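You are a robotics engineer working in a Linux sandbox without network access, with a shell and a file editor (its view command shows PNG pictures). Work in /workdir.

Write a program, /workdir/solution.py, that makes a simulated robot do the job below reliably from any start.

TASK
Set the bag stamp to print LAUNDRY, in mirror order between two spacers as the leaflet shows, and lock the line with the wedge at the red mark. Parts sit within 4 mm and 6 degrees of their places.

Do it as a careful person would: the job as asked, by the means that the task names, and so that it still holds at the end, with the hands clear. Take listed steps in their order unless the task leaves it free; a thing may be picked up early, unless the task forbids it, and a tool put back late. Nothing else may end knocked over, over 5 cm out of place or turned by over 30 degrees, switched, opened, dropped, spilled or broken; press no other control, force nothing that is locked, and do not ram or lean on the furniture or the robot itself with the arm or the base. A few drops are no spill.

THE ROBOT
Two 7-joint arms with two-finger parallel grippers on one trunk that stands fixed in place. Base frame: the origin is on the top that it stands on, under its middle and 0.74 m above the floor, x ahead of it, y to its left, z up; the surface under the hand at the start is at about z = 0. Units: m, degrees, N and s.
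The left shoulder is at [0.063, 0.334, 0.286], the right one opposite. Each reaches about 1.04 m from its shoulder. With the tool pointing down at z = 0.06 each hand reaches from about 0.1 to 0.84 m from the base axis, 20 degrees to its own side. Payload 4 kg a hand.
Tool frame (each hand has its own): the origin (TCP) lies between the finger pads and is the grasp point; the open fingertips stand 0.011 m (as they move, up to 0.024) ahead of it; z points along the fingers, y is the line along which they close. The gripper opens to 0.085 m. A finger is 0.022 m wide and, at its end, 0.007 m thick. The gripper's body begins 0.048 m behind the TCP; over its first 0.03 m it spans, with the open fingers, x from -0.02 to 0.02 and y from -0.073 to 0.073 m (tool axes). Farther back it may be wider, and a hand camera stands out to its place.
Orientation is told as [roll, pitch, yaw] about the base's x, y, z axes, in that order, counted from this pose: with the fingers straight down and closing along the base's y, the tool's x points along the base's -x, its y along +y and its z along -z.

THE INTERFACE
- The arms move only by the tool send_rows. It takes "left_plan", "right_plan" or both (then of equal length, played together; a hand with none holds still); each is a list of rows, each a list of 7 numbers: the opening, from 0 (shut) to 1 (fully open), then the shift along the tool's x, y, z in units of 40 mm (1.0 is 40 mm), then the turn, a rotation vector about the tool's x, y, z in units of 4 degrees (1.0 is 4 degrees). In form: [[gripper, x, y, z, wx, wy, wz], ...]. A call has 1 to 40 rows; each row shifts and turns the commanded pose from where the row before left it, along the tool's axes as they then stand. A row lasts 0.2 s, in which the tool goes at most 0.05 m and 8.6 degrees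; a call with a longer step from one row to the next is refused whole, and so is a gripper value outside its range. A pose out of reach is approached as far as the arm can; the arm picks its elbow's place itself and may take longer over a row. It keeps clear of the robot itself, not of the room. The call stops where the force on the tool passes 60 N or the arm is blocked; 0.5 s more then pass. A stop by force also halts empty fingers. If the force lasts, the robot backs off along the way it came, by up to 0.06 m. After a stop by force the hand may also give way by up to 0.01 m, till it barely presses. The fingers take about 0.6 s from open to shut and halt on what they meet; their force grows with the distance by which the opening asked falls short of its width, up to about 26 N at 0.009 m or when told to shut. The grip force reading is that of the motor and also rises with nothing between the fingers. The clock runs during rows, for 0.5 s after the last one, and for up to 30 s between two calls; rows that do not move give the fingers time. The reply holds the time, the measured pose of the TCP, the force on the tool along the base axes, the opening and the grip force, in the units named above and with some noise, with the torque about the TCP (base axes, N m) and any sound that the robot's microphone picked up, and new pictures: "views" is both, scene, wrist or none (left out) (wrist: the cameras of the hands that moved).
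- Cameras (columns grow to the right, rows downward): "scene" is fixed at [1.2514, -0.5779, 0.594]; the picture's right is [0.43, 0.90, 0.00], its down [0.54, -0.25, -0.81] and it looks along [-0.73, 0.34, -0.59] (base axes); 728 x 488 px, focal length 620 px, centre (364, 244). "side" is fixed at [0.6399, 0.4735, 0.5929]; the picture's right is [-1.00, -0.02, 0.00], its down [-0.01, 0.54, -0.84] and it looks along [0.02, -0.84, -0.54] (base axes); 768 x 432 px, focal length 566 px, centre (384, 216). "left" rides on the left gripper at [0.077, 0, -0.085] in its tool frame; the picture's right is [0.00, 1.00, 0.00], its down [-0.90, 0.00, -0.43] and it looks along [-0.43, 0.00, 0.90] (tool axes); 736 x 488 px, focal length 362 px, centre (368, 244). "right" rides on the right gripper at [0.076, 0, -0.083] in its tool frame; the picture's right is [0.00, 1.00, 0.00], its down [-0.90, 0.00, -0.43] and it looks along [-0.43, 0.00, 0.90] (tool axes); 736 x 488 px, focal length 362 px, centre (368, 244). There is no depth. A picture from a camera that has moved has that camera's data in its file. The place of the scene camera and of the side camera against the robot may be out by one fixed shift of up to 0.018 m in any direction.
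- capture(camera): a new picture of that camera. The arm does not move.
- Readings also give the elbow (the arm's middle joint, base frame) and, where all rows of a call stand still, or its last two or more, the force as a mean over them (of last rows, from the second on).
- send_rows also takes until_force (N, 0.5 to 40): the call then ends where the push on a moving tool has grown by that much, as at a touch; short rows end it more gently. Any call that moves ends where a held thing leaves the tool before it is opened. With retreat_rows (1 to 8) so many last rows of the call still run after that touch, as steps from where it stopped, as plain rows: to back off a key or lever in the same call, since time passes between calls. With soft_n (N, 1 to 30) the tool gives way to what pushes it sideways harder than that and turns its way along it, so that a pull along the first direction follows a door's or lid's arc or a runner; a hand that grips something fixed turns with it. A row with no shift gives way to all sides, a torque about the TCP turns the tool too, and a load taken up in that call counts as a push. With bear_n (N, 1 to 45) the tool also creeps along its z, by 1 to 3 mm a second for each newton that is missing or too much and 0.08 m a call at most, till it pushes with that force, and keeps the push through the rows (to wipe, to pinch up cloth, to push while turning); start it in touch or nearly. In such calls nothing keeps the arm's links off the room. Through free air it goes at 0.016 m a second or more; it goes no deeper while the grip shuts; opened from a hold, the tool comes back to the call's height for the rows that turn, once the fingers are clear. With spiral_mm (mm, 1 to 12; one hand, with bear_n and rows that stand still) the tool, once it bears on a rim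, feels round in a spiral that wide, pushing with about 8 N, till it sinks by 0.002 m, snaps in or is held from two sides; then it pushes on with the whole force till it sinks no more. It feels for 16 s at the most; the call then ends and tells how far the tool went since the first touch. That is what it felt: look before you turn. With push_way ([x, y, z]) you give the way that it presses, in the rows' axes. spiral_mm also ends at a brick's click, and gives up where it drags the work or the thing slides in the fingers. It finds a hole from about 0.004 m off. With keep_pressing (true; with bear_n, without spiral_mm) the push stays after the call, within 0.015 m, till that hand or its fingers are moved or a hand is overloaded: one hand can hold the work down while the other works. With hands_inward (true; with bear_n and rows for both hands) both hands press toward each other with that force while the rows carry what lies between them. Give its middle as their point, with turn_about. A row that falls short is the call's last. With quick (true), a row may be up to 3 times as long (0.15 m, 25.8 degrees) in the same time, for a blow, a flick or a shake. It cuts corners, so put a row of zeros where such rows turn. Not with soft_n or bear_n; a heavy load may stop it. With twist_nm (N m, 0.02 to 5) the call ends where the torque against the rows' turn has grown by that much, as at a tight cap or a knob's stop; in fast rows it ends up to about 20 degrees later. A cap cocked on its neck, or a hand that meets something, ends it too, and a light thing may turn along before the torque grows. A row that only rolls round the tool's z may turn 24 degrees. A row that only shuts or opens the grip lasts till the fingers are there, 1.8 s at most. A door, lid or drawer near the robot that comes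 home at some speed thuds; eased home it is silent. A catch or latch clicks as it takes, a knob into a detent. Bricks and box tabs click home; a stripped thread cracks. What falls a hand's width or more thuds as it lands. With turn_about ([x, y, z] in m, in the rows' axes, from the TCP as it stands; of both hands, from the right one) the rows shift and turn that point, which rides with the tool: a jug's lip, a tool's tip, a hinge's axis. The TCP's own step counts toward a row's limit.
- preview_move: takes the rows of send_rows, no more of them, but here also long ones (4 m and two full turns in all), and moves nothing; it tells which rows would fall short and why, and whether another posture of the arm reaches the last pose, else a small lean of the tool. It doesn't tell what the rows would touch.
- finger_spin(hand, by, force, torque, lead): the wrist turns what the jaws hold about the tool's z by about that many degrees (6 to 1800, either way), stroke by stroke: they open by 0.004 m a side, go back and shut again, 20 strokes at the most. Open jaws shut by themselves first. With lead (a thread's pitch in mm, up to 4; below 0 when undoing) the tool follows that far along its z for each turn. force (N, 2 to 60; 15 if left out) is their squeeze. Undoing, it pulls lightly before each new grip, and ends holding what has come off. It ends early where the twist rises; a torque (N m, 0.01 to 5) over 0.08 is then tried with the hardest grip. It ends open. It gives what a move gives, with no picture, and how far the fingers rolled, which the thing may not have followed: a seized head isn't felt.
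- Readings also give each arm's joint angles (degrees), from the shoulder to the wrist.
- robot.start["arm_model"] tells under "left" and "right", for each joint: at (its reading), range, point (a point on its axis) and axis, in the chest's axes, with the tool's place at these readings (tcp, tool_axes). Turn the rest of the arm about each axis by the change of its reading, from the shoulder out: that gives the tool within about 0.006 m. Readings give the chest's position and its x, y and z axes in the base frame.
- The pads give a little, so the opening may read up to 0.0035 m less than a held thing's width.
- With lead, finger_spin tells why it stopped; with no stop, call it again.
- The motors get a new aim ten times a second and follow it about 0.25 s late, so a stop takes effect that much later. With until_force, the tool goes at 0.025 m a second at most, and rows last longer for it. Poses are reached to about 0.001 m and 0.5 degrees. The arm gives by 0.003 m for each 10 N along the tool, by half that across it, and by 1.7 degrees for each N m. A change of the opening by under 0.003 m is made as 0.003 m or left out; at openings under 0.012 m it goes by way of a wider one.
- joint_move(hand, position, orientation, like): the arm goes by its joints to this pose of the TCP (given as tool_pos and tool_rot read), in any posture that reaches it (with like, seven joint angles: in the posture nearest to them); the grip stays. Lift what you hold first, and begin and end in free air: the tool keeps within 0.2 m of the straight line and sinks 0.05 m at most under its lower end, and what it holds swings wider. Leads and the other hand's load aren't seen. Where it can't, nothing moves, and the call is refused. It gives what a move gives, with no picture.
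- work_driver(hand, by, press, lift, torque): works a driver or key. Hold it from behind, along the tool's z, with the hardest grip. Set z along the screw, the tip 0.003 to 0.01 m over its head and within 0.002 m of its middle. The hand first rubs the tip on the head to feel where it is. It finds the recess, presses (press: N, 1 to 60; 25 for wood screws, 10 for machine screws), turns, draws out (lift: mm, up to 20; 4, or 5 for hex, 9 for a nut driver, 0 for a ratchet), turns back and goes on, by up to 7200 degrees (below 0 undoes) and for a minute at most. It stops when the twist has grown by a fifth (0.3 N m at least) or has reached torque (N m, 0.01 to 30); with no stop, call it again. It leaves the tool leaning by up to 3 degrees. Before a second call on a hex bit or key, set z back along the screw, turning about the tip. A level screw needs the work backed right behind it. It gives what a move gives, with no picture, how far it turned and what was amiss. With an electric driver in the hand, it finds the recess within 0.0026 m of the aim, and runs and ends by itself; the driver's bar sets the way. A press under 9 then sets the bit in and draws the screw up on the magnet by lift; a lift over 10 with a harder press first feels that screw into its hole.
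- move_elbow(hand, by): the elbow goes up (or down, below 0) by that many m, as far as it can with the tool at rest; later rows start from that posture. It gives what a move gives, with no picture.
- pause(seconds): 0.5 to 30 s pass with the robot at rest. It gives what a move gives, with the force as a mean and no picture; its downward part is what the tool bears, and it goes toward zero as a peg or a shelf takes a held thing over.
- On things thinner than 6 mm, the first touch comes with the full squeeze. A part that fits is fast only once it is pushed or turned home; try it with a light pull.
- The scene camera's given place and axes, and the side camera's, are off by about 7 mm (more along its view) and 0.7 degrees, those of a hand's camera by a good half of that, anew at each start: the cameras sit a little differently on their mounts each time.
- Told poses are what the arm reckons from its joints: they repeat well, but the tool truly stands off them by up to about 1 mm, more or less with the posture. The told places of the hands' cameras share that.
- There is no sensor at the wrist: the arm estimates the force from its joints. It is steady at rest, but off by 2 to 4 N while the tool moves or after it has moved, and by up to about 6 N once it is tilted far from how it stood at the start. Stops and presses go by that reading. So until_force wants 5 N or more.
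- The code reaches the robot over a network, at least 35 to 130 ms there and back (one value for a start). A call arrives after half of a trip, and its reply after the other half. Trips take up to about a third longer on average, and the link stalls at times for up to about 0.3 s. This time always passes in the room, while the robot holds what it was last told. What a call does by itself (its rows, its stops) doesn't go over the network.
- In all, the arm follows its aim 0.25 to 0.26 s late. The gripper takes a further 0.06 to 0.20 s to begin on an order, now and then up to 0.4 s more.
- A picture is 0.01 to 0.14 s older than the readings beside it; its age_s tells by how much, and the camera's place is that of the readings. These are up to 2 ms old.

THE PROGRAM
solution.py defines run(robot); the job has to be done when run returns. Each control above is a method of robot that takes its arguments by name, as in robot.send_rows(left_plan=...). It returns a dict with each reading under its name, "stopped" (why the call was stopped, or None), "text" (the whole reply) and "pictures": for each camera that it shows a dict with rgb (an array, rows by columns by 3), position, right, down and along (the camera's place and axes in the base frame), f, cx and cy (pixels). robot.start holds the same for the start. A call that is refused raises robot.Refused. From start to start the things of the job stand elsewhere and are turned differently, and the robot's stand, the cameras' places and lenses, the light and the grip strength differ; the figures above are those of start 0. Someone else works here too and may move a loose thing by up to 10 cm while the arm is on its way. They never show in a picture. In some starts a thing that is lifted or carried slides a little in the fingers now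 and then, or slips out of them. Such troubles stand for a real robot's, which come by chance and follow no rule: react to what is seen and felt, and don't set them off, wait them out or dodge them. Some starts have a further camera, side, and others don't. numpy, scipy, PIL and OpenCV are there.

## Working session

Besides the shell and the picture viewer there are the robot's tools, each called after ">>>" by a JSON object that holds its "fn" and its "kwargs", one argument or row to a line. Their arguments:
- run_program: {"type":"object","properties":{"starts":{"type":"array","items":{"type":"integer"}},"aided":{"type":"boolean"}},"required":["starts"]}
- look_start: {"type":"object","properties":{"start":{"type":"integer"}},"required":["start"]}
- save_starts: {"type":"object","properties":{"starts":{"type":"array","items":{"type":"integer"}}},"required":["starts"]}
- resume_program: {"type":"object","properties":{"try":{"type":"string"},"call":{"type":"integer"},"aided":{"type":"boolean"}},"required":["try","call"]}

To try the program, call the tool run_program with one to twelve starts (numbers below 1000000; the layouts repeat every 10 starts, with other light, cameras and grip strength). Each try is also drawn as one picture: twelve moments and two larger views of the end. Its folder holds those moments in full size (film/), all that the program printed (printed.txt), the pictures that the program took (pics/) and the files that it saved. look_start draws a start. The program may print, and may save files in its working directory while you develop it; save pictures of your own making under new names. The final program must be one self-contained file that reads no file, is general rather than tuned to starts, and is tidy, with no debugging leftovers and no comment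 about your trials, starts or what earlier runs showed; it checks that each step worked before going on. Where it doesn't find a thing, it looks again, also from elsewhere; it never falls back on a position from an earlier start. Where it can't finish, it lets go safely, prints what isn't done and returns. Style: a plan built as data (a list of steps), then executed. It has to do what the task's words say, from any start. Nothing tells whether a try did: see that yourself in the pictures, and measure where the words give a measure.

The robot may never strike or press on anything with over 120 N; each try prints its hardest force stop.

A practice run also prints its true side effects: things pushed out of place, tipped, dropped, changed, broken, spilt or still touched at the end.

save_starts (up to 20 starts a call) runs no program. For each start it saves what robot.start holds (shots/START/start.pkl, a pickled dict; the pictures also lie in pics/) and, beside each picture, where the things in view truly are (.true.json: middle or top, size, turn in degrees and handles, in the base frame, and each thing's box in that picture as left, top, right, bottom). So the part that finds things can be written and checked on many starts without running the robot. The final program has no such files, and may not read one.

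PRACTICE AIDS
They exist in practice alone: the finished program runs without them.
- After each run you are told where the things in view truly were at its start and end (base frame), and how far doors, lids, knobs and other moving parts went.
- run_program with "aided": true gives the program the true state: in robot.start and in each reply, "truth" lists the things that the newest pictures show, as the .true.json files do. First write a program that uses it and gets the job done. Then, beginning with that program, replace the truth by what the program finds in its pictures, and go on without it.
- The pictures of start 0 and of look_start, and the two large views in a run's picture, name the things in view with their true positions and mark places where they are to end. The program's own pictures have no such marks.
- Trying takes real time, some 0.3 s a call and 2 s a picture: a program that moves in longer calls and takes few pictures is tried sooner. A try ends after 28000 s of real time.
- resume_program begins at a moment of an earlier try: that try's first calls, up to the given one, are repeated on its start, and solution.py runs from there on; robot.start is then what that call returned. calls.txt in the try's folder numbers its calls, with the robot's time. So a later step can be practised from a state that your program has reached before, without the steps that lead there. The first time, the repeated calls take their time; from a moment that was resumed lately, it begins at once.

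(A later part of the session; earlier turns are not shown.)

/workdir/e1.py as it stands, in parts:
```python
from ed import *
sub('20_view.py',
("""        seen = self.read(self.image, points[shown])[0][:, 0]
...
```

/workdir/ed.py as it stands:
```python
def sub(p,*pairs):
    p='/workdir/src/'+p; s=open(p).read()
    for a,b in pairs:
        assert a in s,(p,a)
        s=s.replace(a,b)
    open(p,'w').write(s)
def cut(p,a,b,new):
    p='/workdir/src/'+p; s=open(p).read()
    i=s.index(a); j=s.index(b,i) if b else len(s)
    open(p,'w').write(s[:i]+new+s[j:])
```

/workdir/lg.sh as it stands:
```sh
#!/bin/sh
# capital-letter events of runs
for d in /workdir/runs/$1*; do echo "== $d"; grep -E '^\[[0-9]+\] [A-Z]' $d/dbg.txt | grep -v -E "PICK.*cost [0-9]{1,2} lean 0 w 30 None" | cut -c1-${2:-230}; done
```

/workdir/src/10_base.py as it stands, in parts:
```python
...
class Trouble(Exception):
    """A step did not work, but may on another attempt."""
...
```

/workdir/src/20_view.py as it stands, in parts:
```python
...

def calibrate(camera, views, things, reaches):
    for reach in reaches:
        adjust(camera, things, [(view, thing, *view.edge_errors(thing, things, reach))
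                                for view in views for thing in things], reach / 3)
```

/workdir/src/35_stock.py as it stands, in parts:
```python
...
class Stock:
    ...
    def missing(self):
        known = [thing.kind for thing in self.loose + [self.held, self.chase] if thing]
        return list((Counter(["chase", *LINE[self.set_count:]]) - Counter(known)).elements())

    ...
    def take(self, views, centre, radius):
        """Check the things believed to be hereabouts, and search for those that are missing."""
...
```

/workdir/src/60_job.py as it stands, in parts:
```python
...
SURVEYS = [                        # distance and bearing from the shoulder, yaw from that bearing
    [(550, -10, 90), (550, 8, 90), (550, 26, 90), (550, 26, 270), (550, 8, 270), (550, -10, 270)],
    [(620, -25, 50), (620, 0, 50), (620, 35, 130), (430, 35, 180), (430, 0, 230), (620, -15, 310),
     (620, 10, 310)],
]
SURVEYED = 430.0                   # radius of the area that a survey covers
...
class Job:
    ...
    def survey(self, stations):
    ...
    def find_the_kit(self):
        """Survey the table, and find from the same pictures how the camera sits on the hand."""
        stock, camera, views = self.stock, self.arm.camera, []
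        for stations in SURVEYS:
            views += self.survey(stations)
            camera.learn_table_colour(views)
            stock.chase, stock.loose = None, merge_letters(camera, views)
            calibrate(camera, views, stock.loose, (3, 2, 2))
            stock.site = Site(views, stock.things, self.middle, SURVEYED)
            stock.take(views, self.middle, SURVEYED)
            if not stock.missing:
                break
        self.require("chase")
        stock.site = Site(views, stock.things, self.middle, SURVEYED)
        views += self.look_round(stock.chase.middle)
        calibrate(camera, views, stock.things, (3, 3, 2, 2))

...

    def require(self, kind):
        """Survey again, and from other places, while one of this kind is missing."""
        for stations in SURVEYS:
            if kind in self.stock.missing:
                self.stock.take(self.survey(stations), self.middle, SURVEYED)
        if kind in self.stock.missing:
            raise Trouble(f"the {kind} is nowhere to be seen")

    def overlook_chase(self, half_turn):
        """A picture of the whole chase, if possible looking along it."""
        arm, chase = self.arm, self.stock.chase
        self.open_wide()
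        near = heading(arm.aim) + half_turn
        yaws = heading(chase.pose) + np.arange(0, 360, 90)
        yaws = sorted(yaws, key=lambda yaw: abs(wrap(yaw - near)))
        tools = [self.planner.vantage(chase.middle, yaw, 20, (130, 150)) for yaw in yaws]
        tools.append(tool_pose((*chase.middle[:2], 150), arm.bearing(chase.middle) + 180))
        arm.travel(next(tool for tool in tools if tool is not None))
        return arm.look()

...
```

>>> {"fn": "run_program", "kwargs": {
  "starts": [132,136,137,139,145],
  "aided": true
}}

```text
start 132: the program ran to its end; ended at 420 s after 302 calls; force stops 0; side effects: none; picture: runs/020_start132/film.png
truly, at the start (base frame, m): stamp chase middle [0.438, -0.28, 0.011], turned -84.0 degrees; spacer block middle [0.516, -0.021, 0.011], turned -26.0 degrees; letter y block middle [0.676, -0.466, 0.014], turned 132.0 degrees; letter r block middle [0.819, -0.364, 0.014], turned 173.0 degrees; letter d block middle [0.324, -0.125, 0.014], turned -172.0 degrees; letter n block middle [0.797, -0.3, 0.014], turned -127.0 degrees; letter u block middle [0.434, -0.076, 0.014], turned -126.0 degrees; letter a block middle [0.534, -0.075, 0.014], turned 26.0 degrees; letter l block middle [0.723, -0.389, 0.014], turned -179.0 degrees; spacer block middle [0.603, -0.123, 0.011], turned -109.0 degrees; locking wedge middle [0.609, -0.183, 0.012], turned 70.0 degrees; leaflet middle [0.333, -0.527, 0.133], turned 129.0 degrees; letter p block middle [0.496, -0.149, 0.014], turned 135.0 degrees; leaflet middle [0.218, -0.743, 0.133], turned -45.0 degrees; letter t block middle [0.657, -0.31, 0.014], turned -45.0 degrees
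truly, at the end (base frame, m): stamp chase middle [0.438, -0.28, 0.011], turned -84.0 degrees; spacer block middle [0.447, -0.357, 0.021], turned 96.0 degrees; letter y block middle [0.431, -0.21, 0.024], turned -84.0 degrees; letter r block middle [0.433, -0.232, 0.024], turned -84.0 degrees; letter d block middle [0.436, -0.253, 0.024], turned -84.0 degrees; letter n block middle [0.438, -0.275, 0.024], turned -84.0 degrees; letter u block middle [0.44, -0.297, 0.024], turned -84.0 degrees; letter a block middle [0.443, -0.32, 0.024], turned -84.0 degrees; letter l block middle [0.445, -0.341, 0.024], turned -84.0 degrees; spacer block middle [0.428, -0.191, 0.021], turned -84.0 degrees; locking wedge middle [0.448, -0.37, 0.022], turned 96.0 degrees; letter p block middle [0.496, -0.149, 0.014], turned 135.0 degrees; leaflet middle [0.333, -0.527, 0.133], turned 129.0 degrees; letter t block middle [0.657, -0.31, 0.014], turned -45.0 degrees; letter v block middle [0.734, -0.281, 0.014], turned 135.0 degrees; teal t-shirt middle [0.126, 0.14, 0.025], its own corners (two of the hem, then the upper outer ends) [[0.145, 0.192, 0.006], [0.127, 0.133, 0.005], [0.059, 0.161, 0.004], [0.238, 0.09, 0.005]], the middle of its top edge [0.119, 0.083, 0.005], 22% lying open
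[299] The stamp is set to print LAUNDRY and locked.

start 136: the program ran to its end; ended at 402 s after 280 calls; force stops 0; side effects: none; picture: runs/020_start136/film.png
truly, at the start (base frame, m): stamp chase middle [0.481, -0.325, 0.011], turned -84.0 degrees; spacer block middle [0.349, -0.253, 0.011], turned 154.0 degrees; letter y block middle [0.811, -0.45, 0.014], turned -140.0 degrees; letter r block middle [0.676, -0.382, 0.014], turned -6.0 degrees; letter d block middle [0.392, -0.136, 0.014], turned -121.0 degrees; letter n block middle [0.591, -0.433, 0.014], turned -127.0 degrees; letter u block middle [0.64, -0.214, 0.014], turned -64.0 degrees; letter a block middle [0.684, -0.17, 0.014], turned 12.0 degrees; letter l block middle [0.698, -0.446, 0.014], turned 89.0 degrees; spacer block middle [0.453, -0.057, 0.011], turned 23.0 degrees; locking wedge middle [0.569, -0.091, 0.012], turned 20.0 degrees; leaflet middle [0.364, -0.538, 0.133], turned 134.0 degrees; letter p block middle [0.496, -0.149, 0.014], turned 135.0 degrees; letter t block middle [0.657, -0.31, 0.014], turned -45.0 degrees; leaflet middle [0.219, -0.743, 0.133], turned -45.0 degrees; letter v block middle [0.734, -0.281, 0.014], turned 135.0 degrees
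truly, at the end (base frame, m): stamp chase middle [0.481, -0.325, 0.011], turned -84.0 degrees; spacer block middle [0.489, -0.401, 0.021], turned 96.0 degrees; letter y block middle [0.474, -0.255, 0.024], turned -84.0 degrees; letter r block middle [0.476, -0.277, 0.024], turned -84.0 degrees; letter d block middle [0.478, -0.297, 0.024], turned -84.0 degrees; letter n block middle [0.481, -0.319, 0.024], turned -84.0 degrees; letter u block middle [0.483, -0.342, 0.024], turned -84.0 degrees; letter a block middle [0.485, -0.364, 0.024], turned -84.0 degrees; letter l block middle [0.487, -0.385, 0.024], turned -84.0 degrees; spacer block middle [0.472, -0.235, 0.021], turned -84.0 degrees; locking wedge middle [0.49, -0.415, 0.022], turned 96.0 degrees; leaflet middle [0.364, -0.538, 0.133], turned 134.0 degrees; letter t block middle [0.657, -0.31, 0.014], turned -45.0 degrees; letter p block middle [0.496, -0.149, 0.014], turned 135.0 degrees; letter v block middle [0.734, -0.281, 0.014], turned 135.0 degrees; teal t-shirt middle [0.126, 0.14, 0.025], its own corners (two of the hem, then the upper outer ends) [[0.145, 0.192, 0.006], [0.127, 0.133, 0.005], [0.059, 0.161, 0.004], [0.238, 0.09, 0.005]], the middle of its top edge [0.119, 0.083, 0.005], 22% lying open
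[277] The stamp is set to print LAUNDRY and locked.

start 137: the program ran to its end; ended at 388 s after 275 calls; force stops 0; side effects: none; picture: runs/020_start137/film.png
truly, at the start (base frame, m): stamp chase middle [0.505, -0.331, 0.011], turned 146.0 degrees; spacer block middle [0.541, -0.057, 0.011], turned 94.0 degrees; letter y block middle [0.652, -0.223, 0.014], turned -176.0 degrees; letter r block middle [0.724, -0.236, 0.014], turned 132.0 degrees; letter d block middle [0.385, -0.147, 0.014], turned 11.0 degrees; letter n block middle [0.716, -0.403, 0.014], turned 104.0 degrees; letter u block middle [0.597, -0.162, 0.014], turned 29.0 degrees; letter a block middle [0.615, -0.291, 0.014], turned 123.0 degrees; letter l block middle [0.559, -0.115, 0.014], turned 33.0 degrees; spacer block middle [0.3, -0.189, 0.011], turned 79.0 degrees; locking wedge middle [0.42, -0.056, 0.012], turned 126.0 degrees; leaflet middle [0.404, -0.548, 0.133], turned 139.0 degrees; letter p block middle [0.496, -0.149, 0.014], turned 135.0 degrees; teal t-shirt middle [0.126, 0.14, 0.025], its own corners (two of the hem, then the upper outer ends) [[0.145, 0.192, 0.006], [0.127, 0.133, 0.005], [0.059, 0.161, 0.004], [0.238, 0.09, 0.005]], the middle of its top edge [0.119, 0.083, 0.005], 22% lying open; leaflet middle [0.219, -0.743, 0.133], turned -45.0 degrees; letter t block middle [0.657, -0.31, 0.014], turned -45.0 degrees
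truly, at the end (base frame, m): stamp chase middle [0.505, -0.331, 0.011], turned 146.0 degrees; spacer block middle [0.58, -0.382, 0.021], turned -34.0 degrees; letter y block middle [0.564, -0.37, 0.024], turned 146.0 degrees; letter r block middle [0.545, -0.358, 0.024], turned 146.0 degrees; letter d block middle [0.528, -0.347, 0.024], turned 146.0 degrees; letter n block middle [0.51, -0.335, 0.024], turned 146.0 degrees; letter u block middle [0.491, -0.322, 0.024], turned 146.0 degrees; letter a block middle [0.472, -0.31, 0.024], turned 146.0 degrees; letter l block middle [0.455, -0.297, 0.024], turned 146.0 degrees; spacer block middle [0.441, -0.289, 0.021], turned 146.0 degrees; locking wedge middle [0.43, -0.281, 0.022], turned 146.0 degrees; letter t block middle [0.657, -0.31, 0.014], turned -45.0 degrees; letter p block middle [0.496, -0.149, 0.014], turned 135.0 degrees; leaflet middle [0.404, -0.548, 0.133], turned 139.0 degrees; letter v block middle [0.734, -0.281, 0.014], turned 135.0 degrees; teal t-shirt middle [0.126, 0.14, 0.025], its own corners (two of the hem, then the upper outer ends) [[0.145, 0.192, 0.006], [0.127, 0.133, 0.005], [0.059, 0.161, 0.004], [0.238, 0.09, 0.005]], the middle of its top edge [0.119, 0.083, 0.005], 22% lying open
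[272] The stamp is set to print LAUNDRY and locked.

start 139: the program ran to its end; ended at 568 s after 367 calls; force stops 0; side effects: none; picture: runs/020_start139/film.png
truly, at the start (base frame, m): stamp chase middle [0.506, -0.294, 0.011], turned 135.0 degrees; spacer block middle [0.416, -0.128, 0.011], turned 0.0 degrees; letter y block middle [0.632, -0.435, 0.014], turned -67.0 degrees; letter r block middle [0.666, -0.383, 0.014], turned -167.0 degrees; letter d block middle [0.473, -0.102, 0.014], turned 58.0 degrees; letter n block middle [0.757, -0.343, 0.014], turned -76.0 degrees; letter u block middle [0.347, -0.134, 0.014], turned -11.0 degrees; letter a block middle [0.601, -0.274, 0.014], turned 166.0 degrees; letter l block middle [0.656, -0.179, 0.014], turned -3.0 degrees; spacer block middle [0.475, -0.023, 0.011], turned 33.0 degrees; locking wedge middle [0.614, -0.2, 0.012], turned 32.0 degrees; leaflet middle [0.395, -0.493, 0.133], turned 143.0 degrees; letter p block middle [0.496, -0.149, 0.014], turned 135.0 degrees; teal t-shirt middle [0.126, 0.14, 0.025], its own corners (two of the hem, then the upper outer ends) [[0.145, 0.192, 0.006], [0.127, 0.133, 0.005], [0.059, 0.161, 0.004], [0.238, 0.09, 0.005]], the middle of its top edge [0.119, 0.083, 0.005], 22% lying open; leaflet middle [0.219, -0.743, 0.133], turned -45.0 degrees; letter t block middle [0.657, -0.31, 0.014], turned -45.0 degrees
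truly, at the end (base frame, m): stamp chase middle [0.507, -0.294, 0.011], turned 135.0 degrees; spacer block middle [0.453, -0.239, 0.021], turned 135.0 degrees; letter y block middle [0.556, -0.344, 0.024], turned 135.0 degrees; letter r block middle [0.54, -0.328, 0.024], turned 135.0 degrees; letter d block middle [0.526, -0.314, 0.024], turned 135.0 degrees; letter n block middle [0.51, -0.298, 0.024], turned -45.0 degrees; letter u block middle [0.494, -0.282, 0.024], turned 135.0 degrees; letter a block middle [0.478, -0.266, 0.024], turned 135.0 degrees; letter l block middle [0.464, -0.25, 0.024], turned 135.0 degrees; spacer block middle [0.569, -0.358, 0.021], turned -45.0 degrees; locking wedge middle [0.443, -0.229, 0.022], turned -45.0 degrees; letter p block middle [0.496, -0.149, 0.014], turned 135.0 degrees; letter t block middle [0.657, -0.31, 0.014], turned -45.0 degrees; leaflet middle [0.395, -0.493, 0.133], turned 143.0 degrees; letter v block middle [0.734, -0.281, 0.014], turned 135.0 degrees; teal t-shirt middle [0.126, 0.14, 0.025], its own corners (two of the hem, then the upper outer ends) [[0.145, 0.192, 0.006], [0.127, 0.133, 0.005], [0.059, 0.161, 0.004], [0.238, 0.09, 0.005]], the middle of its top edge [0.119, 0.083, 0.005], 22% lying open
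[37] Looking again: the spacer is not where it was.
[213] Looking again: the hand was stopped on its way, or lost what it held.
[364] The stamp is set to print LAUNDRY and locked.

start 145: the program ran to its end; ended at 731 s after 488 calls; force stops 0; side effects: none; picture: runs/020_start145/film.png
truly, at the start (base frame, m): stamp chase middle [0.467, -0.316, 0.011], turned 163.0 degrees; spacer block middle [0.363, -0.08, 0.011], turned 73.0 degrees; letter y block middle [0.46, -0.114, 0.014], turned -23.0 degrees; letter r block middle [0.899, -0.458, 0.014], turned 47.0 degrees; letter d block middle [0.445, -0.033, 0.014], turned -125.0 degrees; letter n block middle [0.688, -0.362, 0.014], turned 88.0 degrees; letter u block middle [0.502, -0.084, 0.014], turned 68.0 degrees; letter a block middle [0.608, -0.124, 0.014], turned 134.0 degrees; letter l block middle [0.754, -0.497, 0.014], turned 35.0 degrees; spacer block middle [0.796, -0.309, 0.011], turned -13.0 degrees; locking wedge middle [0.326, -0.245, 0.012], turned 55.0 degrees; leaflet middle [0.371, -0.55, 0.133], turned 143.0 degrees; letter p block middle [0.496, -0.149, 0.014], turned 135.0 degrees; teal t-shirt middle [0.126, 0.14, 0.025], its own corners (two of the hem, then the upper outer ends) [[0.145, 0.192, 0.006], [0.127, 0.133, 0.005], [0.059, 0.161, 0.004], [0.238, 0.09, 0.005]], the middle of its top edge [0.119, 0.083, 0.005], 22% lying open; leaflet middle [0.219, -0.743, 0.133], turned -45.0 degrees; letter t block middle [0.657, -0.31, 0.014], turned -45.0 degrees
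truly, at the end (base frame, m): stamp chase middle [0.467, -0.316, 0.011], turned 163.0 degrees; spacer block middle [0.553, -0.343, 0.021], turned -17.0 degrees; letter y block middle [0.534, -0.336, 0.024], turned 163.0 degrees; letter r block middle [0.513, -0.33, 0.024], turned 163.0 degrees; letter d block middle [0.493, -0.324, 0.024], turned 163.0 degrees; letter n block middle [0.472, -0.317, 0.024], turned 163.0 degrees; letter u block middle [0.451, -0.311, 0.024], turned 163.0 degrees; letter a block middle [0.429, -0.304, 0.024], turned 163.0 degrees; letter l block middle [0.409, -0.297, 0.024], turned 163.0 degrees; spacer block middle [0.393, -0.293, 0.021], turned 163.0 degrees; locking wedge middle [0.381, -0.289, 0.022], turned -18.0 degrees; letter p block middle [0.496, -0.149, 0.014], turned 135.0 degrees; letter t block middle [0.657, -0.31, 0.014], turned -45.0 degrees; leaflet middle [0.371, -0.55, 0.133], turned 143.0 degrees; letter v block middle [0.734, -0.281, 0.014], turned 135.0 degrees; teal t-shirt middle [0.126, 0.14, 0.025], its own corners (two of the hem, then the upper outer ends) [[0.145, 0.192, 0.006], [0.127, 0.133, 0.005], [0.059, 0.161, 0.004], [0.238, 0.09, 0.005]], the middle of its top edge [0.119, 0.083, 0.005], 22% lying open
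[268] Looking again: the hand was stopped on its way, or lost what it held.
[298] Looking again: the spacer is not in the fingers.
[355] Looking again: the hand was stopped on its way, or lost what it held.
[485] The stamp is set to print LAUNDRY and locked.
```

```bash
cd /workdir && cat > /tmp/e.py <<'EOF'
import sys; sys.path.insert(0,'/workdir')
from ed import *
cut('60_job.py','    def require(self, kind):','    def overlook_chase','''    def require(self, *kinds):
        """Survey again, and from other places, while something of these kinds is missing."""
        surveys = list(SURVEYS)
        while lacking := [kind for kind in kinds if kind in self.stock.missing]:
            if not surveys:
                raise Trouble(f"the {lacking[0]} is nowhere to be seen")
            self.stock.take(self.survey(surveys.pop(0)), self.middle, SURVEYED)

''')
sub('60_job.py',
('''        self.require("chase")
        self.require(kind)
''','''        self.require("chase", kind)
'''))
sub('20_view.py',
('''def calibrate(camera, views, things, reaches):
    for reach in reaches:
''','''def calibrate(camera, views, things, reaches):
    """The same, from the edges of the things in all the pictures."""
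    for reach in reaches if things else ():
'''))
EOF
python /tmp/e.py && ./mk.sh hooks.py xp_fault.py; ./lg.sh 020_start139 220;  ./lg.sh 020_start145 220
```

```text
1892 solution.py
== /workdir/runs/020_start139
[22] TAKE 6 missing [] new [('spacer', [474.0, -24.0, 11.0], 0, 0.84, 'TRUE-est [0.8, 1.0, 0.0] tilt 0/0'), ('spacer', [415.0, -129.0, 11.0], 0, 0.74, 'TRUE-est [0.8, 0.5, 0.0] tilt 0/0'), ('wedge', [613.0, -201.0, 12.0]
[34] TAKE 4 missing [] new [] cpu 1
[37] CONFIRM spacer False [0.0, 0.0, 0.0, 0.0, 0.0, 0.0] 0.0 TRUE-est [10.9, 94.3, 0.0] tilt 0/0
[37] PRINT Looking again: the spacer is not where it was.
[51] TAKE 4 missing [] new [('spacer', [425.0, -35.0, 11.0], 0, 0.75, 'TRUE-est [0.9, 0.8, 0.0] tilt 0/0')] cpu 27
[129] UNFIRM 0.16 TRUE-est [0.4, 1.0, 3.9] tilt 0/0
[129] HOLD D [0.5, -0.1, -4.1, 0.1, -0.4, 0.1] 0.16 0.92 TRUE-est [0.4, 1.0, 3.9] tilt 0/0 -> TRUE-est [0.0, 0.9, -0.2] tilt 0/0
[213] STOPPED stopped in row 5 (right hand): the held thing left the tool; the comma
[213] PRINT Looking again: the hand was stopped on its way, or lost what it held.
[228] TAKE 4 missing [] new [('L', [708.0, -185.0, 9.0], 90, 0.82, 'TRUE-est [0.6, 0.6, 0.0] tilt 90/90')] cpu 7
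[231] PICK L [708.0, -185.0, 9.0] tilt 90 cost 244 lean 10 w 30 ([585.0, -124.0, 9.0], 90) [126.0, -2.0, 44.0, -9.0]
[258] TAKE 4 missing [] new [('L', [575.0, -118.0, 9.0], 90, 0.86, 'TRUE-est [0.5, -0.0, -0.0] tilt 90/90')] cpu 7
[258] PICK L [575.0, -118.0, 9.0] tilt 90 cost 94 lean 40 w 30 ([575.0, -118.0, 0.0], 0) [266.0, -72.0, 41.0, -140.0]
[271] UNFIRM 0.69 TRUE-est [0.6, 1.1, 0.7] tilt 0/0
[271] HOLD L [0.2, 0.0, -0.2, -0.0, -0.0, -0.0] 0.69 0.69 TRUE-est [0.6, 1.1, 0.7] tilt 0/0 -> TRUE-est [0.3, 1.2, 0.7] tilt 0/0
[287] TAKE 4 missing [] new [('L', [575.0, -118.0, 12.0], 0, 0.95, 'TRUE-est [0.2, 0.6, 0.5] tilt 0/0')] cpu 1
[325] UNFIRM 0.72 TRUE-est [0.3, 0.2, 0.4] tilt 0/0
[325] HOLD spacer [0.3, 0.2, 0.5, 0.0, 2.2, -0.0] 0.72 1.0 TRUE-est [0.3, 0.2, 0.4] tilt 0/0 -> TRUE-est [-0.4, 0.4, 0.9] tilt 0/2
[356] FEEL [-0.0, -0.1, -14.5, -0.2, -0.0, 0.1] [-0.7, 0.9, 0.6]
[364] PRINT The stamp is set to print LAUNDRY and locked.
== /workdir/runs/020_start145
[22] TAKE 6 missing [] new [('spacer', [363.0, -80.0, 11.0], 0, 0.94, 'TRUE-est [0.1, -0.2, 0.0] tilt 0/0'), ('spacer', [796.0, -309.0, 11.0], 0, 0.86, 'TRUE-est [-0.1, -0.0, 0.0] tilt 0/0'), ('wedge', [326.0, -245.0, 12
[34] TAKE 4 missing [] new [] cpu 0
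[68] UNFIRM 0.21 TRUE-est [0.2, -1.2, 3.8] tilt 0/0
[68] HOLD Y [0.4, 0.0, -4.0, 0.0, 0.5, -0.1] 0.21 1.0 TRUE-est [0.2, -1.2, 3.8] tilt 0/0 -> TRUE-est [0.7, -1.2, -0.3] tilt 0/0
[79] PICK R [898.0, -458.0, 12.0] tilt 0 cost 67 lean 40 w 20 ([640.0, -222.0, 0.0], 0) [49.0, -43.0, 41.0, 109.0]
[90] UNFIRM 0.75 TRUE-est [0.6, 1.1, -0.9] tilt 0/0
[90] HOLD R [0.1, -0.3, 0.2, 0.0, -0.1, -0.1] 0.75 0.75 TRUE-est [0.6, 1.1, -0.9] tilt 0/0 -> TRUE-est [1.0, 1.1, -0.9] tilt 0/0
[203] PICK L [754.0, -497.0, 12.0] tilt 0 cost 52 lean 10 w 18 ([588.0, -447.0, 0.0], 0) [62.0, -8.0, 60.0, 132.0]
[234] UNFIRM 0.75 TRUE-est [0.6, -1.1, 2.2] tilt 0/0
[234] HOLD L [0.0, 0.1, -2.7, 0.0, -0.6, 0.1] 0.75 1.0 TRUE-est [0.6, -1.1, 2.2] tilt 0/0 -> TRUE-est [0.4, -1.2, -0.5] tilt 0/1
[237] UNFIRM 0.75 TRUE-est [-0.1, -0.8, -0.2] tilt 0/0
[237] HOLD L [-0.0, -0.0, 0.0, 0.0, 0.0, 0.0] 0.75 0.75 TRUE-est [-0.1, -0.8, -0.2] tilt 0/0 -> TRUE-est [-0.2, -0.8, -0.2] tilt 0/0
[245] PICK spacer [796.0, -309.0, 11.0] tilt 0 cost 57 lean 10 w 30 ([630.0, -400.0, 0.0], 0) [55.0, -3.0, 58.0, -17.0]
[255] UNFIRM 0.7 TRUE-est [-0.3, -0.7, 1.5] tilt 0/0
[255] HOLD spacer [1.1, 0.1, -4.5, -0.0, 0.6, -0.2] 0.7 0.98 TRUE-est [-0.3, -0.7, 1.5] tilt 0/0 -> TRUE-est [1.7, -0.8, -2.8] tilt 0/0
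[268] STOPPED stopped in row 5 (right hand): the held thing left the tool; the comma
[268] PRINT Looking again: the hand was stopped on its way, or lost what it held.
[283] TAKE 4 missing [] new [('spacer', [655.0, -403.0, 7.0], 90, 0.89, 'TRUE-est [0.6, 0.6, 0.0] tilt 90/90')] cpu 3
[286] PICK spacer [655.0, -403.0, 7.0] tilt 90 cost 84 lean 50 w 30 ([630.0, -402.0, 0.0], 0) [227.0, -76.0, 51.0, 36.0]
[297] STOPPED stopped in row 1 (right hand): the held thing left the tool; the comma
[298] PRINT Looking again: the spacer is not in the fingers.
[313] TAKE 4 missing [] new [('spacer', [619.0, -478.0, 7.0], 90, 0.86, 'TRUE-est [0.7, 0.5, 0.0] tilt 90/90')] cpu 4
[316] PICK spacer [619.0, -478.0, 7.0] tilt 90 cost 90 lean 40 w 30 ([640.0, -222.0, 22.0], 180) [277.0, -82.0, 37.0, -140.0]
[346] TAKE 4 missing [] new [('spacer', [640.0, -222.0, 11.0], 0, 0.86, '')] cpu 1
[355] STOPPED stopped in row 5 (right hand): the held thing left the tool; the comma
[355] PRINT Looking again: the hand was stopped on its way, or lost what it held.
[369] TAKE 4 missing [] new [('spacer', [613.0, -252.0, 7.0], 90, 0.87, 'TRUE-est [0.6, 0.1, 0.0] tilt 90/90')] cpu 5
[372] PICK spacer [613.0, -252.0, 7.0] tilt 90 cost 234 lean 0 w 22 ([636.0, -212.0, 7.0], 90) [174.0, 0.0, 47.0, 107.0]
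[399] TAKE 4 missing [] new [('spacer', [641.0, -222.0, 7.0], 90, 0.86, 'TRUE-est [0.3, 0.1, 0.0] tilt 90/90')] cpu 4
[399] PICK spacer [641.0, -222.0, 7.0] tilt 90 cost 84 lean 50 w 30 ([640.0, -222.0, 0.0], 0) [136.0, -53.0, 69.0, 44.0]
[413] UNFIRM 0.74 TRUE-est [0.5, 0.1, 0.6] tilt 179/0
[413] HOLD spacer [-0.1, -0.1, -3.0, 0.0, 1.8, -0.0] 0.74 0.98 TRUE-est [0.5, 0.1, 0.6] tilt 179/0 -> TRUE-est [2.2, 0.0, -1.9] tilt 179/2
[430] TAKE 4 missing [] new [('spacer', [640.0, -223.0, 11.0], 0, 0.83, '')] cpu 1
[451] SEATED 8 of 9 spacer [-0.1, -0.1, 0.2, -0.0] 1.00 1.00
[478] FEEL [0.8, 0.3, -14.8, 0.2, -0.1, 0.0] [1.0, 2.1, -0.1]
[485] PRINT The stamp is set to print LAUNDRY and locked.
```

>>> {"fn": "run_program", "kwargs": {
  "starts": [132,136,137,139,145],
  "aided": true
}}

```text
start 132: the program ran to its end; ended at 813 s after 578 calls; force stops 0; side effects: none; picture: runs/021_start132/film.png
truly, at the start (base frame, m): stamp chase middle [0.438, -0.28, 0.011], turned -84.0 degrees; spacer block middle [0.516, -0.021, 0.011], turned -26.0 degrees; letter y block middle [0.676, -0.466, 0.014], turned 132.0 degrees; letter r block middle [0.819, -0.364, 0.014], turned 173.0 degrees; letter d block middle [0.324, -0.125, 0.014], turned -172.0 degrees; letter n block middle [0.797, -0.3, 0.014], turned -127.0 degrees; letter u block middle [0.434, -0.076, 0.014], turned -126.0 degrees; letter a block middle [0.534, -0.075, 0.014], turned 26.0 degrees; letter l block middle [0.723, -0.389, 0.014], turned -179.0 degrees; spacer block middle [0.603, -0.123, 0.011], turned -109.0 degrees; locking wedge middle [0.609, -0.183, 0.012], turned 70.0 degrees; leaflet middle [0.333, -0.527, 0.133], turned 129.0 degrees; letter p block middle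 [0.496, -0.149, 0.014], turned 135.0 degrees; leaflet middle [0.218, -0.743, 0.133], turned -45.0 degrees; letter t block middle [0.657, -0.31, 0.014], turned -45.0 degrees
truly, at the end (base frame, m): stamp chase middle [0.438, -0.28, 0.011], turned -84.0 degrees; spacer block middle [0.447, -0.357, 0.021], turned 96.0 degrees; letter y block middle [0.431, -0.21, 0.024], turned -84.0 degrees; letter r block middle [0.433, -0.232, 0.024], turned -84.0 degrees; letter d block middle [0.435, -0.253, 0.024], turned -84.0 degrees; letter n block middle [0.438, -0.275, 0.024], turned -84.0 degrees; letter u block middle [0.44, -0.297, 0.024], turned -84.0 degrees; letter a block middle [0.443, -0.32, 0.024], turned -84.0 degrees; letter l block middle [0.445, -0.341, 0.024], turned -84.0 degrees; spacer block middle [0.429, -0.19, 0.021], turned -84.0 degrees; locking wedge middle [0.448, -0.37, 0.022], turned -84.0 degrees; letter p block middle [0.496, -0.149, 0.014], turned 135.0 degrees; leaflet middle [0.333, -0.527, 0.133], turned 129.0 degrees; letter t block middle [0.657, -0.31, 0.014], turned -45.0 degrees; letter v block middle [0.734, -0.281, 0.014], turned 135.0 degrees; teal t-shirt middle [0.126, 0.14, 0.025], its own corners (two of the hem, then the upper outer ends) [[0.145, 0.192, 0.006], [0.127, 0.133, 0.005], [0.059, 0.161, 0.004], [0.238, 0.09, 0.005]], the middle of its top edge [0.119, 0.083, 0.005], 22% lying open
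[45] Looking again: the spacer has turned in the fingers.
[199] Looking again: injected drop.
[245] Looking again: the hand was stopped on its way, or lost what it held.
[270] Looking again: the hand was stopped on its way, or lost what it held.
[319] Looking again: injected drop.
[348] Looking again: something is in the way where the A was to be set down.
[469] Looking again: injected drop.
[496] Looking again: injected drop.
[575] The stamp is set to print LAUNDRY and locked.

start 136: the program ran to its end; ended at 870 s after 578 calls; force stops 0; side effects: none; picture: runs/021_start136/film.png
truly, at the start (base frame, m): stamp chase middle [0.481, -0.325, 0.011], turned -84.0 degrees; spacer block middle [0.349, -0.253, 0.011], turned 154.0 degrees; letter y block middle [0.811, -0.45, 0.014], turned -140.0 degrees; letter r block middle [0.676, -0.382, 0.014], turned -6.0 degrees; letter d block middle [0.392, -0.136, 0.014], turned -121.0 degrees; letter n block middle [0.591, -0.433, 0.014], turned -127.0 degrees; letter u block middle [0.64, -0.214, 0.014], turned -64.0 degrees; letter a block middle [0.684, -0.17, 0.014], turned 12.0 degrees; letter l block middle [0.698, -0.446, 0.014], turned 89.0 degrees; spacer block middle [0.453, -0.057, 0.011], turned 23.0 degrees; locking wedge middle [0.569, -0.091, 0.012], turned 20.0 degrees; leaflet middle [0.364, -0.538, 0.133], turned 134.0 degrees; letter p block middle [0.496, -0.149, 0.014], turned 135.0 degrees; letter t block middle [0.657, -0.31, 0.014], turned -45.0 degrees; leaflet middle [0.219, -0.743, 0.133], turned -45.0 degrees; letter v block middle [0.734, -0.281, 0.014], turned 135.0 degrees
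truly, at the end (base frame, m): stamp chase middle [0.481, -0.325, 0.011], turned -84.0 degrees; spacer block middle [0.489, -0.401, 0.021], turned 96.0 degrees; letter y block middle [0.474, -0.255, 0.024], turned -84.0 degrees; letter r block middle [0.476, -0.277, 0.024], turned -84.0 degrees; letter d block middle [0.478, -0.297, 0.024], turned -84.0 degrees; letter n block middle [0.48, -0.319, 0.024], turned -84.0 degrees; letter u block middle [0.483, -0.342, 0.024], turned -84.0 degrees; letter a block middle [0.485, -0.365, 0.024], turned -84.0 degrees; letter l block middle [0.487, -0.385, 0.024], turned -84.0 degrees; spacer block middle [0.472, -0.235, 0.021], turned -84.0 degrees; locking wedge middle [0.49, -0.415, 0.022], turned 96.0 degrees; leaflet middle [0.364, -0.538, 0.133], turned 134.0 degrees; letter t block middle [0.657, -0.31, 0.014], turned -45.0 degrees; letter p block middle [0.496, -0.149, 0.014], turned 135.0 degrees; letter v block middle [0.734, -0.281, 0.014], turned 135.0 degrees; teal t-shirt middle [0.126, 0.14, 0.025], its own corners (two of the hem, then the upper outer ends) [[0.145, 0.192, 0.006], [0.127, 0.133, 0.005], [0.059, 0.161, 0.004], [0.238, 0.09, 0.005]], the middle of its top edge [0.119, 0.083, 0.005], 22% lying open
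[125] Looking again: injected drop.
[183] Looking again: the chase is not where it was.
[336] Looking again: injected drop.
[453] Looking again: injected drop.
[477] Looking again: injected drop.
[575] The stamp is set to print LAUNDRY and locked.

start 137: the program ran to its end; ended at 793 s after 527 calls; force stops 0; side effects: none; picture: runs/021_start137/film.png
truly, at the start (base frame, m): stamp chase middle [0.505, -0.331, 0.011], turned 146.0 degrees; spacer block middle [0.541, -0.057, 0.011], turned 94.0 degrees; letter y block middle [0.652, -0.223, 0.014], turned -176.0 degrees; letter r block middle [0.724, -0.236, 0.014], turned 132.0 degrees; letter d block middle [0.385, -0.147, 0.014], turned 11.0 degrees; letter n block middle [0.716, -0.403, 0.014], turned 104.0 degrees; letter u block middle [0.597, -0.162, 0.014], turned 29.0 degrees; letter a block middle [0.615, -0.291, 0.014], turned 123.0 degrees; letter l block middle [0.559, -0.115, 0.014], turned 33.0 degrees; spacer block middle [0.3, -0.189, 0.011], turned 79.0 degrees; locking wedge middle [0.42, -0.056, 0.012], turned 126.0 degrees; leaflet middle [0.404, -0.548, 0.133], turned 139.0 degrees; letter p block middle [0.496, -0.149, 0.014], turned 135.0 degrees; teal t-shirt middle [0.126, 0.14, 0.025], its own corners (two of the hem, then the upper outer ends) [[0.145, 0.192, 0.006], [0.127, 0.133, 0.005], [0.059, 0.161, 0.004], [0.238, 0.09, 0.005]], the middle of its top edge [0.119, 0.083, 0.005], 22% lying open; leaflet middle [0.219, -0.743, 0.133], turned -45.0 degrees; letter t block middle [0.657, -0.31, 0.014], turned -45.0 degrees
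truly, at the end (base frame, m): stamp chase middle [0.505, -0.331, 0.011], turned 146.0 degrees; spacer block middle [0.441, -0.289, 0.021], turned 146.0 degrees; letter y block middle [0.564, -0.371, 0.024], turned 146.0 degrees; letter r block middle [0.545, -0.358, 0.024], turned 146.0 degrees; letter d block middle [0.528, -0.347, 0.024], turned 146.0 degrees; letter n block middle [0.51, -0.335, 0.024], turned 146.0 degrees; letter u block middle [0.491, -0.322, 0.024], turned 146.0 degrees; letter a block middle [0.472, -0.309, 0.024], turned 146.0 degrees; letter l block middle [0.454, -0.298, 0.024], turned 146.0 degrees; spacer block middle [0.58, -0.382, 0.021], turned 146.0 degrees; locking wedge middle [0.43, -0.281, 0.022], turned 146.0 degrees; letter t block middle [0.657, -0.31, 0.014], turned -45.0 degrees; letter p block middle [0.496, -0.149, 0.014], turned 135.0 degrees; leaflet middle [0.404, -0.548, 0.133], turned 139.0 degrees; letter v block middle [0.734, -0.281, 0.014], turned 135.0 degrees; teal t-shirt middle [0.126, 0.14, 0.025], its own corners (two of the hem, then the upper outer ends) [[0.145, 0.192, 0.006], [0.127, 0.133, 0.005], [0.059, 0.161, 0.004], [0.238, 0.09, 0.005]], the middle of its top edge [0.119, 0.083, 0.005], 22% lying open
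[47] Looking again: injected drop.
[127] Looking again: injected drop.
[315] Looking again: injected drop.
[391] Looking again: injected drop.
[524] The stamp is set to print LAUNDRY and locked.

start 139: the program ran to its end; ended at 827 s after 523 calls; force stops 0; side effects: none; picture: runs/021_start139/film.png
truly, at the start (base frame, m): stamp chase middle [0.506, -0.294, 0.011], turned 135.0 degrees; spacer block middle [0.416, -0.128, 0.011], turned 0.0 degrees; letter y block middle [0.632, -0.435, 0.014], turned -67.0 degrees; letter r block middle [0.666, -0.383, 0.014], turned -167.0 degrees; letter d block middle [0.473, -0.102, 0.014], turned 58.0 degrees; letter n block middle [0.757, -0.343, 0.014], turned -76.0 degrees; letter u block middle [0.347, -0.134, 0.014], turned -11.0 degrees; letter a block middle [0.601, -0.274, 0.014], turned 166.0 degrees; letter l block middle [0.656, -0.179, 0.014], turned -3.0 degrees; spacer block middle [0.475, -0.023, 0.011], turned 33.0 degrees; locking wedge middle [0.614, -0.2, 0.012], turned 32.0 degrees; leaflet middle [0.395, -0.493, 0.133], turned 143.0 degrees; letter p block middle [0.496, -0.149, 0.014], turned 135.0 degrees; teal t-shirt middle [0.126, 0.14, 0.025], its own corners (two of the hem, then the upper outer ends) [[0.145, 0.192, 0.006], [0.127, 0.133, 0.005], [0.059, 0.161, 0.004], [0.238, 0.09, 0.005]], the middle of its top edge [0.119, 0.083, 0.005], 22% lying open; leaflet middle [0.219, -0.743, 0.133], turned -45.0 degrees; letter t block middle [0.657, -0.31, 0.014], turned -45.0 degrees
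truly, at the end (base frame, m): stamp chase middle [0.506, -0.294, 0.011], turned 135.0 degrees; spacer block middle [0.569, -0.358, 0.021], turned -45.0 degrees; letter y block middle [0.556, -0.344, 0.024], turned 135.0 degrees; letter r block middle [0.54, -0.328, 0.024], turned 135.0 degrees; letter d block middle [0.526, -0.314, 0.024], turned 135.0 degrees; letter n block middle [0.51, -0.298, 0.024], turned -45.0 degrees; letter u block middle [0.494, -0.282, 0.024], turned 135.0 degrees; letter a block middle [0.478, -0.266, 0.024], turned 135.0 degrees; letter l block middle [0.463, -0.251, 0.024], turned 135.0 degrees; spacer block middle [0.452, -0.239, 0.021], turned 135.0 degrees; locking wedge middle [0.443, -0.23, 0.022], turned -45.0 degrees; letter t block middle [0.657, -0.31, 0.014], turned -45.0 degrees; letter p block middle [0.496, -0.149, 0.014], turned 135.0 degrees; leaflet middle [0.395, -0.493, 0.133], turned 143.0 degrees; letter v block middle [0.734, -0.281, 0.014], turned 135.0 degrees; teal t-shirt middle [0.126, 0.14, 0.025], its own corners (two of the hem, then the upper outer ends) [[0.145, 0.192, 0.006], [0.127, 0.133, 0.005], [0.059, 0.161, 0.004], [0.238, 0.09, 0.005]], the middle of its top edge [0.119, 0.083, 0.005], 22% lying open
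[198] Looking again: injected drop.
[227] Looking again: injected drop.
[335] Looking again: injected drop.
[417] Looking again: injected drop.
[520] The stamp is set to print LAUNDRY and locked.

start 145: the program ran to its end; ended at 1009 s after 654 calls; force stops 0; side effects: none; picture: runs/021_start145/film.png
truly, at the start (base frame, m): stamp chase middle [0.467, -0.316, 0.011], turned 163.0 degrees; spacer block middle [0.363, -0.08, 0.011], turned 73.0 degrees; letter y block middle [0.46, -0.114, 0.014], turned -23.0 degrees; letter r block middle [0.899, -0.458, 0.014], turned 47.0 degrees; letter d block middle [0.445, -0.033, 0.014], turned -125.0 degrees; letter n block middle [0.688, -0.362, 0.014], turned 88.0 degrees; letter u block middle [0.502, -0.084, 0.014], turned 68.0 degrees; letter a block middle [0.608, -0.124, 0.014], turned 134.0 degrees; letter l block middle [0.754, -0.497, 0.014], turned 35.0 degrees; spacer block middle [0.796, -0.309, 0.011], turned -13.0 degrees; locking wedge middle [0.326, -0.245, 0.012], turned 55.0 degrees; leaflet middle [0.371, -0.55, 0.133], turned 143.0 degrees; letter p block middle [0.496, -0.149, 0.014], turned 135.0 degrees; teal t-shirt middle [0.126, 0.14, 0.025], its own corners (two of the hem, then the upper outer ends) [[0.145, 0.192, 0.006], [0.127, 0.133, 0.005], [0.059, 0.161, 0.004], [0.238, 0.09, 0.005]], the middle of its top edge [0.119, 0.083, 0.005], 22% lying open; leaflet middle [0.219, -0.743, 0.133], turned -45.0 degrees; letter t block middle [0.657, -0.31, 0.014], turned -45.0 degrees
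truly, at the end (base frame, m): stamp chase middle [0.467, -0.316, 0.011], turned 163.0 degrees; spacer block middle [0.553, -0.343, 0.021], turned -17.0 degrees; letter y block middle [0.534, -0.336, 0.024], turned 163.0 degrees; letter r block middle [0.513, -0.33, 0.024], turned 163.0 degrees; letter d block middle [0.493, -0.324, 0.024], turned 163.0 degrees; letter n block middle [0.472, -0.317, 0.024], turned 163.0 degrees; letter u block middle [0.451, -0.311, 0.024], turned 163.0 degrees; letter a block middle [0.429, -0.304, 0.024], turned 163.0 degrees; letter l block middle [0.409, -0.298, 0.024], turned 163.0 degrees; spacer block middle [0.393, -0.293, 0.021], turned -17.0 degrees; locking wedge middle [0.382, -0.289, 0.022], turned -17.0 degrees; leaflet middle [0.371, -0.55, 0.133], turned 143.0 degrees; letter p block middle [0.496, -0.149, 0.014], turned 135.0 degrees; letter t block middle [0.657, -0.31, 0.014], turned -45.0 degrees; letter v block middle [0.734, -0.281, 0.014], turned 135.0 degrees; teal t-shirt middle [0.126, 0.14, 0.025], its own corners (two of the hem, then the upper outer ends) [[0.145, 0.192, 0.006], [0.127, 0.133, 0.005], [0.059, 0.161, 0.004], [0.238, 0.09, 0.005]], the middle of its top edge [0.119, 0.083, 0.005], 22% lying open
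[68] Looking again: injected drop.
[156] Looking again: something is in the way where the Y was to be set down.
[238] Looking again: injected drop.
[423] Looking again: the fingers met something beside the L.
[485] Looking again: the hand was stopped on its way, or lost what it held.
[528] Looking again: the chase is not where it was.
[606] Looking again: injected drop.
[651] The stamp is set to print LAUNDRY and locked.
```

```bash
cd /workdir; ./lg.sh 021_start132 200 | head -12; sed -n '/^\[33[5-9]\]/,/^\[36[0-9]\]/p' runs/021_start132/dbg.txt | cut -c1-200; echo; sed -n '/^\[14[0-9]\]/,/^\[17[0-9]\]/p' runs/021_start145/dbg.txt | cut -c1-200; echo;  sed -n '/^\[41[0-9]\]/,/^\[44[0-9]\]/p' runs/021_start145/dbg.txt | cut -c1-200; grep -h TEXT runs/021*/dbg.txt | cut -c1-160 | sed 's/^\[[0-9]*\]//' | sort | uniq -c | sort -rn | head
```

```text
== /workdir/runs/021_start132
[22] TAKE 6 missing [] new [('spacer', [604.0, -122.0, 9.0], 7, 0.78, 'TRUE-est [-1.4, -0.5, 1.5] tilt 0/7'), ('spacer', [517.0, -23.0, 11.0], 0, 0.77, 'TRUE-est [-0.5, 1.8, 0.0] tilt 0/0'), ('wedge',
[34] TAKE 4 missing [] new [] cpu 0
[34] PICK spacer [604.0, -122.0, 9.0] tilt 7 cost 0 lean 7 w 30 None [180.0, 7.0, 43.0, 58.0]
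[41] INJECT plan [np.int64(6), np.int64(9), np.int64(4), np.int64(9)]
[45] UNFIRM 0.48 TRUE-est [-1.6, -1.0, 1.2] tilt 10/0
[45] HOLD spacer [3.4, -0.6, 0.6, -0.1, -9.9, 0.9] 0.48 0.87 TRUE-est [-1.6, -1.0, 1.2] tilt 10/0 -> TRUE-est [-0.1, -0.4, 1.6] tilt 10/10
[45] PRINT Looking again: the spacer has turned in the fingers.
[51] FEEL [1.7, -0.2, -5.7, 0.3, -0.1, 0.2] [0.1, -0.9, 0.1]
[65] TAKE 4 missing [] new [('spacer', [546.0, -298.0, 11.0], 0, 0.88, 'TRUE-est [-0.6, 0.5, -0.0] tilt 0/0')] cpu 1
[77] TAKE 4 missing [] new [] cpu 1
[90] UNFIRM 0.63 TRUE-est [0.7, -0.8, 2.1] tilt 2/0
[336] confirm chase True [0.2, -0.0, -0.0, 0.0, 0.0, -0.0] 0.93 
[336] seated 6 of 6 U [0.3, 0.4, -0.0, -0.1] 0.87 0.95
[336] PICK A [597.0, -238.0, 15.0] tilt 90 cost 73 lean 40 w 24 ([568.0, -295.0, 0.0], 0) [231.0, 57.0, 50.0, 136.0]
[338] elbow 0.055 0.5029 -> 0.5529 j3 -46.7 -> -20.0 tool [-0.9, -0.2, -0.6] dt 2.2
[340] confirm A True [-0.2, 0.0, -0.3, 0.0, 0.6, 0.0] 0.67 TRUE-est [-0.3, 0.6, -0.0] tilt 90/90
[342] feel [-0.2, -0.2, -0.2, -0.1, 0.3, -0.0] [0.2, -0.4, -3.1]
[343] joints [-26.0, 56.0, -21.0, 94.0, -37.0, 40.0, 122.0] w 24.0
[348] PRINT Looking again: something is in the way where the A was to be set down.
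[353] feel [0.2, -0.4, -0.6, -0.1, -0.0, 0.0] [1.7, -0.9, -2.2]
[354] stop stopped in row 8 (right hand): the force on the tool changed by as muc
[354] FEEL [-4.2, -0.2, -3.0, -0.1, -0.5, -0.1] [2.3, -1.1, -1.6]
[368] TAKE 4 missing [] new [('A', [681.0, -225.0, 13.0], 0, 0.94, 'TRUE-est [-0.0, 0.1, 0.5] tilt 0/0')] cpu 1

[143] TAKE 4 missing [] new [('Y', [638.0, -223.0, 15.0], 90, 0.94, 'TRUE-est [-0.3, 0.6, -0.0] tilt 90/90')] cpu 6
[143] PICK Y [638.0, -223.0, 15.0] tilt 90 cost 72 lean 50 w 25 ([638.0, -222.0, 0.0], 0) [244.0, -78.0, 50.0, 33.0]
[146] confirm Y True [-0.7, -0.0, -0.9, 0.0, 0.1, -0.0] 0.98 TRUE-est [-0.5, 1.7, -0.0] tilt 90/90
[148] feel [0.3, -0.2, 0.2, -0.1, -0.1, -0.0] [2.4, -1.5, -1.6]
[149] joints [39.0, 57.0, 6.0, 98.0, 75.0, 46.0, 34.0] w 24.8
[153] elbow 0.079 0.462 -> 0.538 j3 -56.1 -> -20.0 tool [0.1, 0.2, 0.1] dt 2.5
[156] stop stopped in row 12 (right hand): the force on the tool changed by as mu
[156] FEEL [9.2, 0.6, -10.9, 0.1, 0.0, 0.2] [-1.0, -0.6, 0.7]
[156] PRINT Looking again: something is in the way where the Y was to be set down.
[160] elbow 0.079 0.515 -> 0.59 j3 60.4 -> 27.1 tool [-0.8, -0.1, 0.1] dt 4.7
[163] stop stopped in row 12 (right hand): the force on the tool changed by as mu
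[163] FEEL [9.7, 0.2, -10.6, 0.2, 0.1, -0.1] [1.6, -1.5, -2.5]
[168] stop stopped in row 12 (right hand): the force on the tool changed by as mu
[168] FEEL [10.0, 0.1, -10.5, -0.0, 0.0, -0.1] [1.9, -0.4, -1.4]
[173] stop stopped in row 13 (right hand): the force on the tool changed by as mu

[410] feel [-0.1, -0.1, -1.0, -0.1, 0.1, 0.1] [0.9, 0.2, -0.8]
[411] feel [-0.4, 0.3, -0.1, 0.2, -0.5, 0.1] [0.5, 0.2, -3.4]
[412] stop stopped in row 4 (right hand): the force on the tool changed by as muc
[412] feel [-0.1, 0.2, -2.0, 0.1, -0.3, 0.1] [0.3, -1.4, -0.8]
[417] confirm chase True [-0.2, 0.0, -0.0, 0.0, -0.0, -0.0] 0.94 
[417] seated 7 of 7 A [0.3, 0.3, 0.0, 0.0] 1.00 0.98
[417] PICK L [754.0, -497.0, 12.0] tilt 0 cost 52 lean 10 w 18 ([483.0, -427.0, 0.0], 0) [61.0, -8.0, 60.0, 131.0]
[421] confirm L True [-0.2, -0.3, 0.0, -0.0, 0.0, 0.2] 0.97 TRUE-est [0.4, 0.4, 0.5] tilt 0/0
[423] stop stopped in row 7 (right hand): the force on the tool changed by as muc
[423] FEEL [-2.8, 0.0, -15.6, -0.2, -0.1, -0.2] [1.7, -0.9, -3.0]
[423] PRINT Looking again: the fingers met something beside the L.
[437] TAKE 4 missing [] new [('L', [754.0, -497.0, 13.0], 0, 0.98, 'TRUE-est [0.3, 0.2, 0.5] tilt 0/0')] cpu 0
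[440] confirm chase True [0.2, -0.1, 0.0, -0.0, 0.0, 0.0] 0.9 
```

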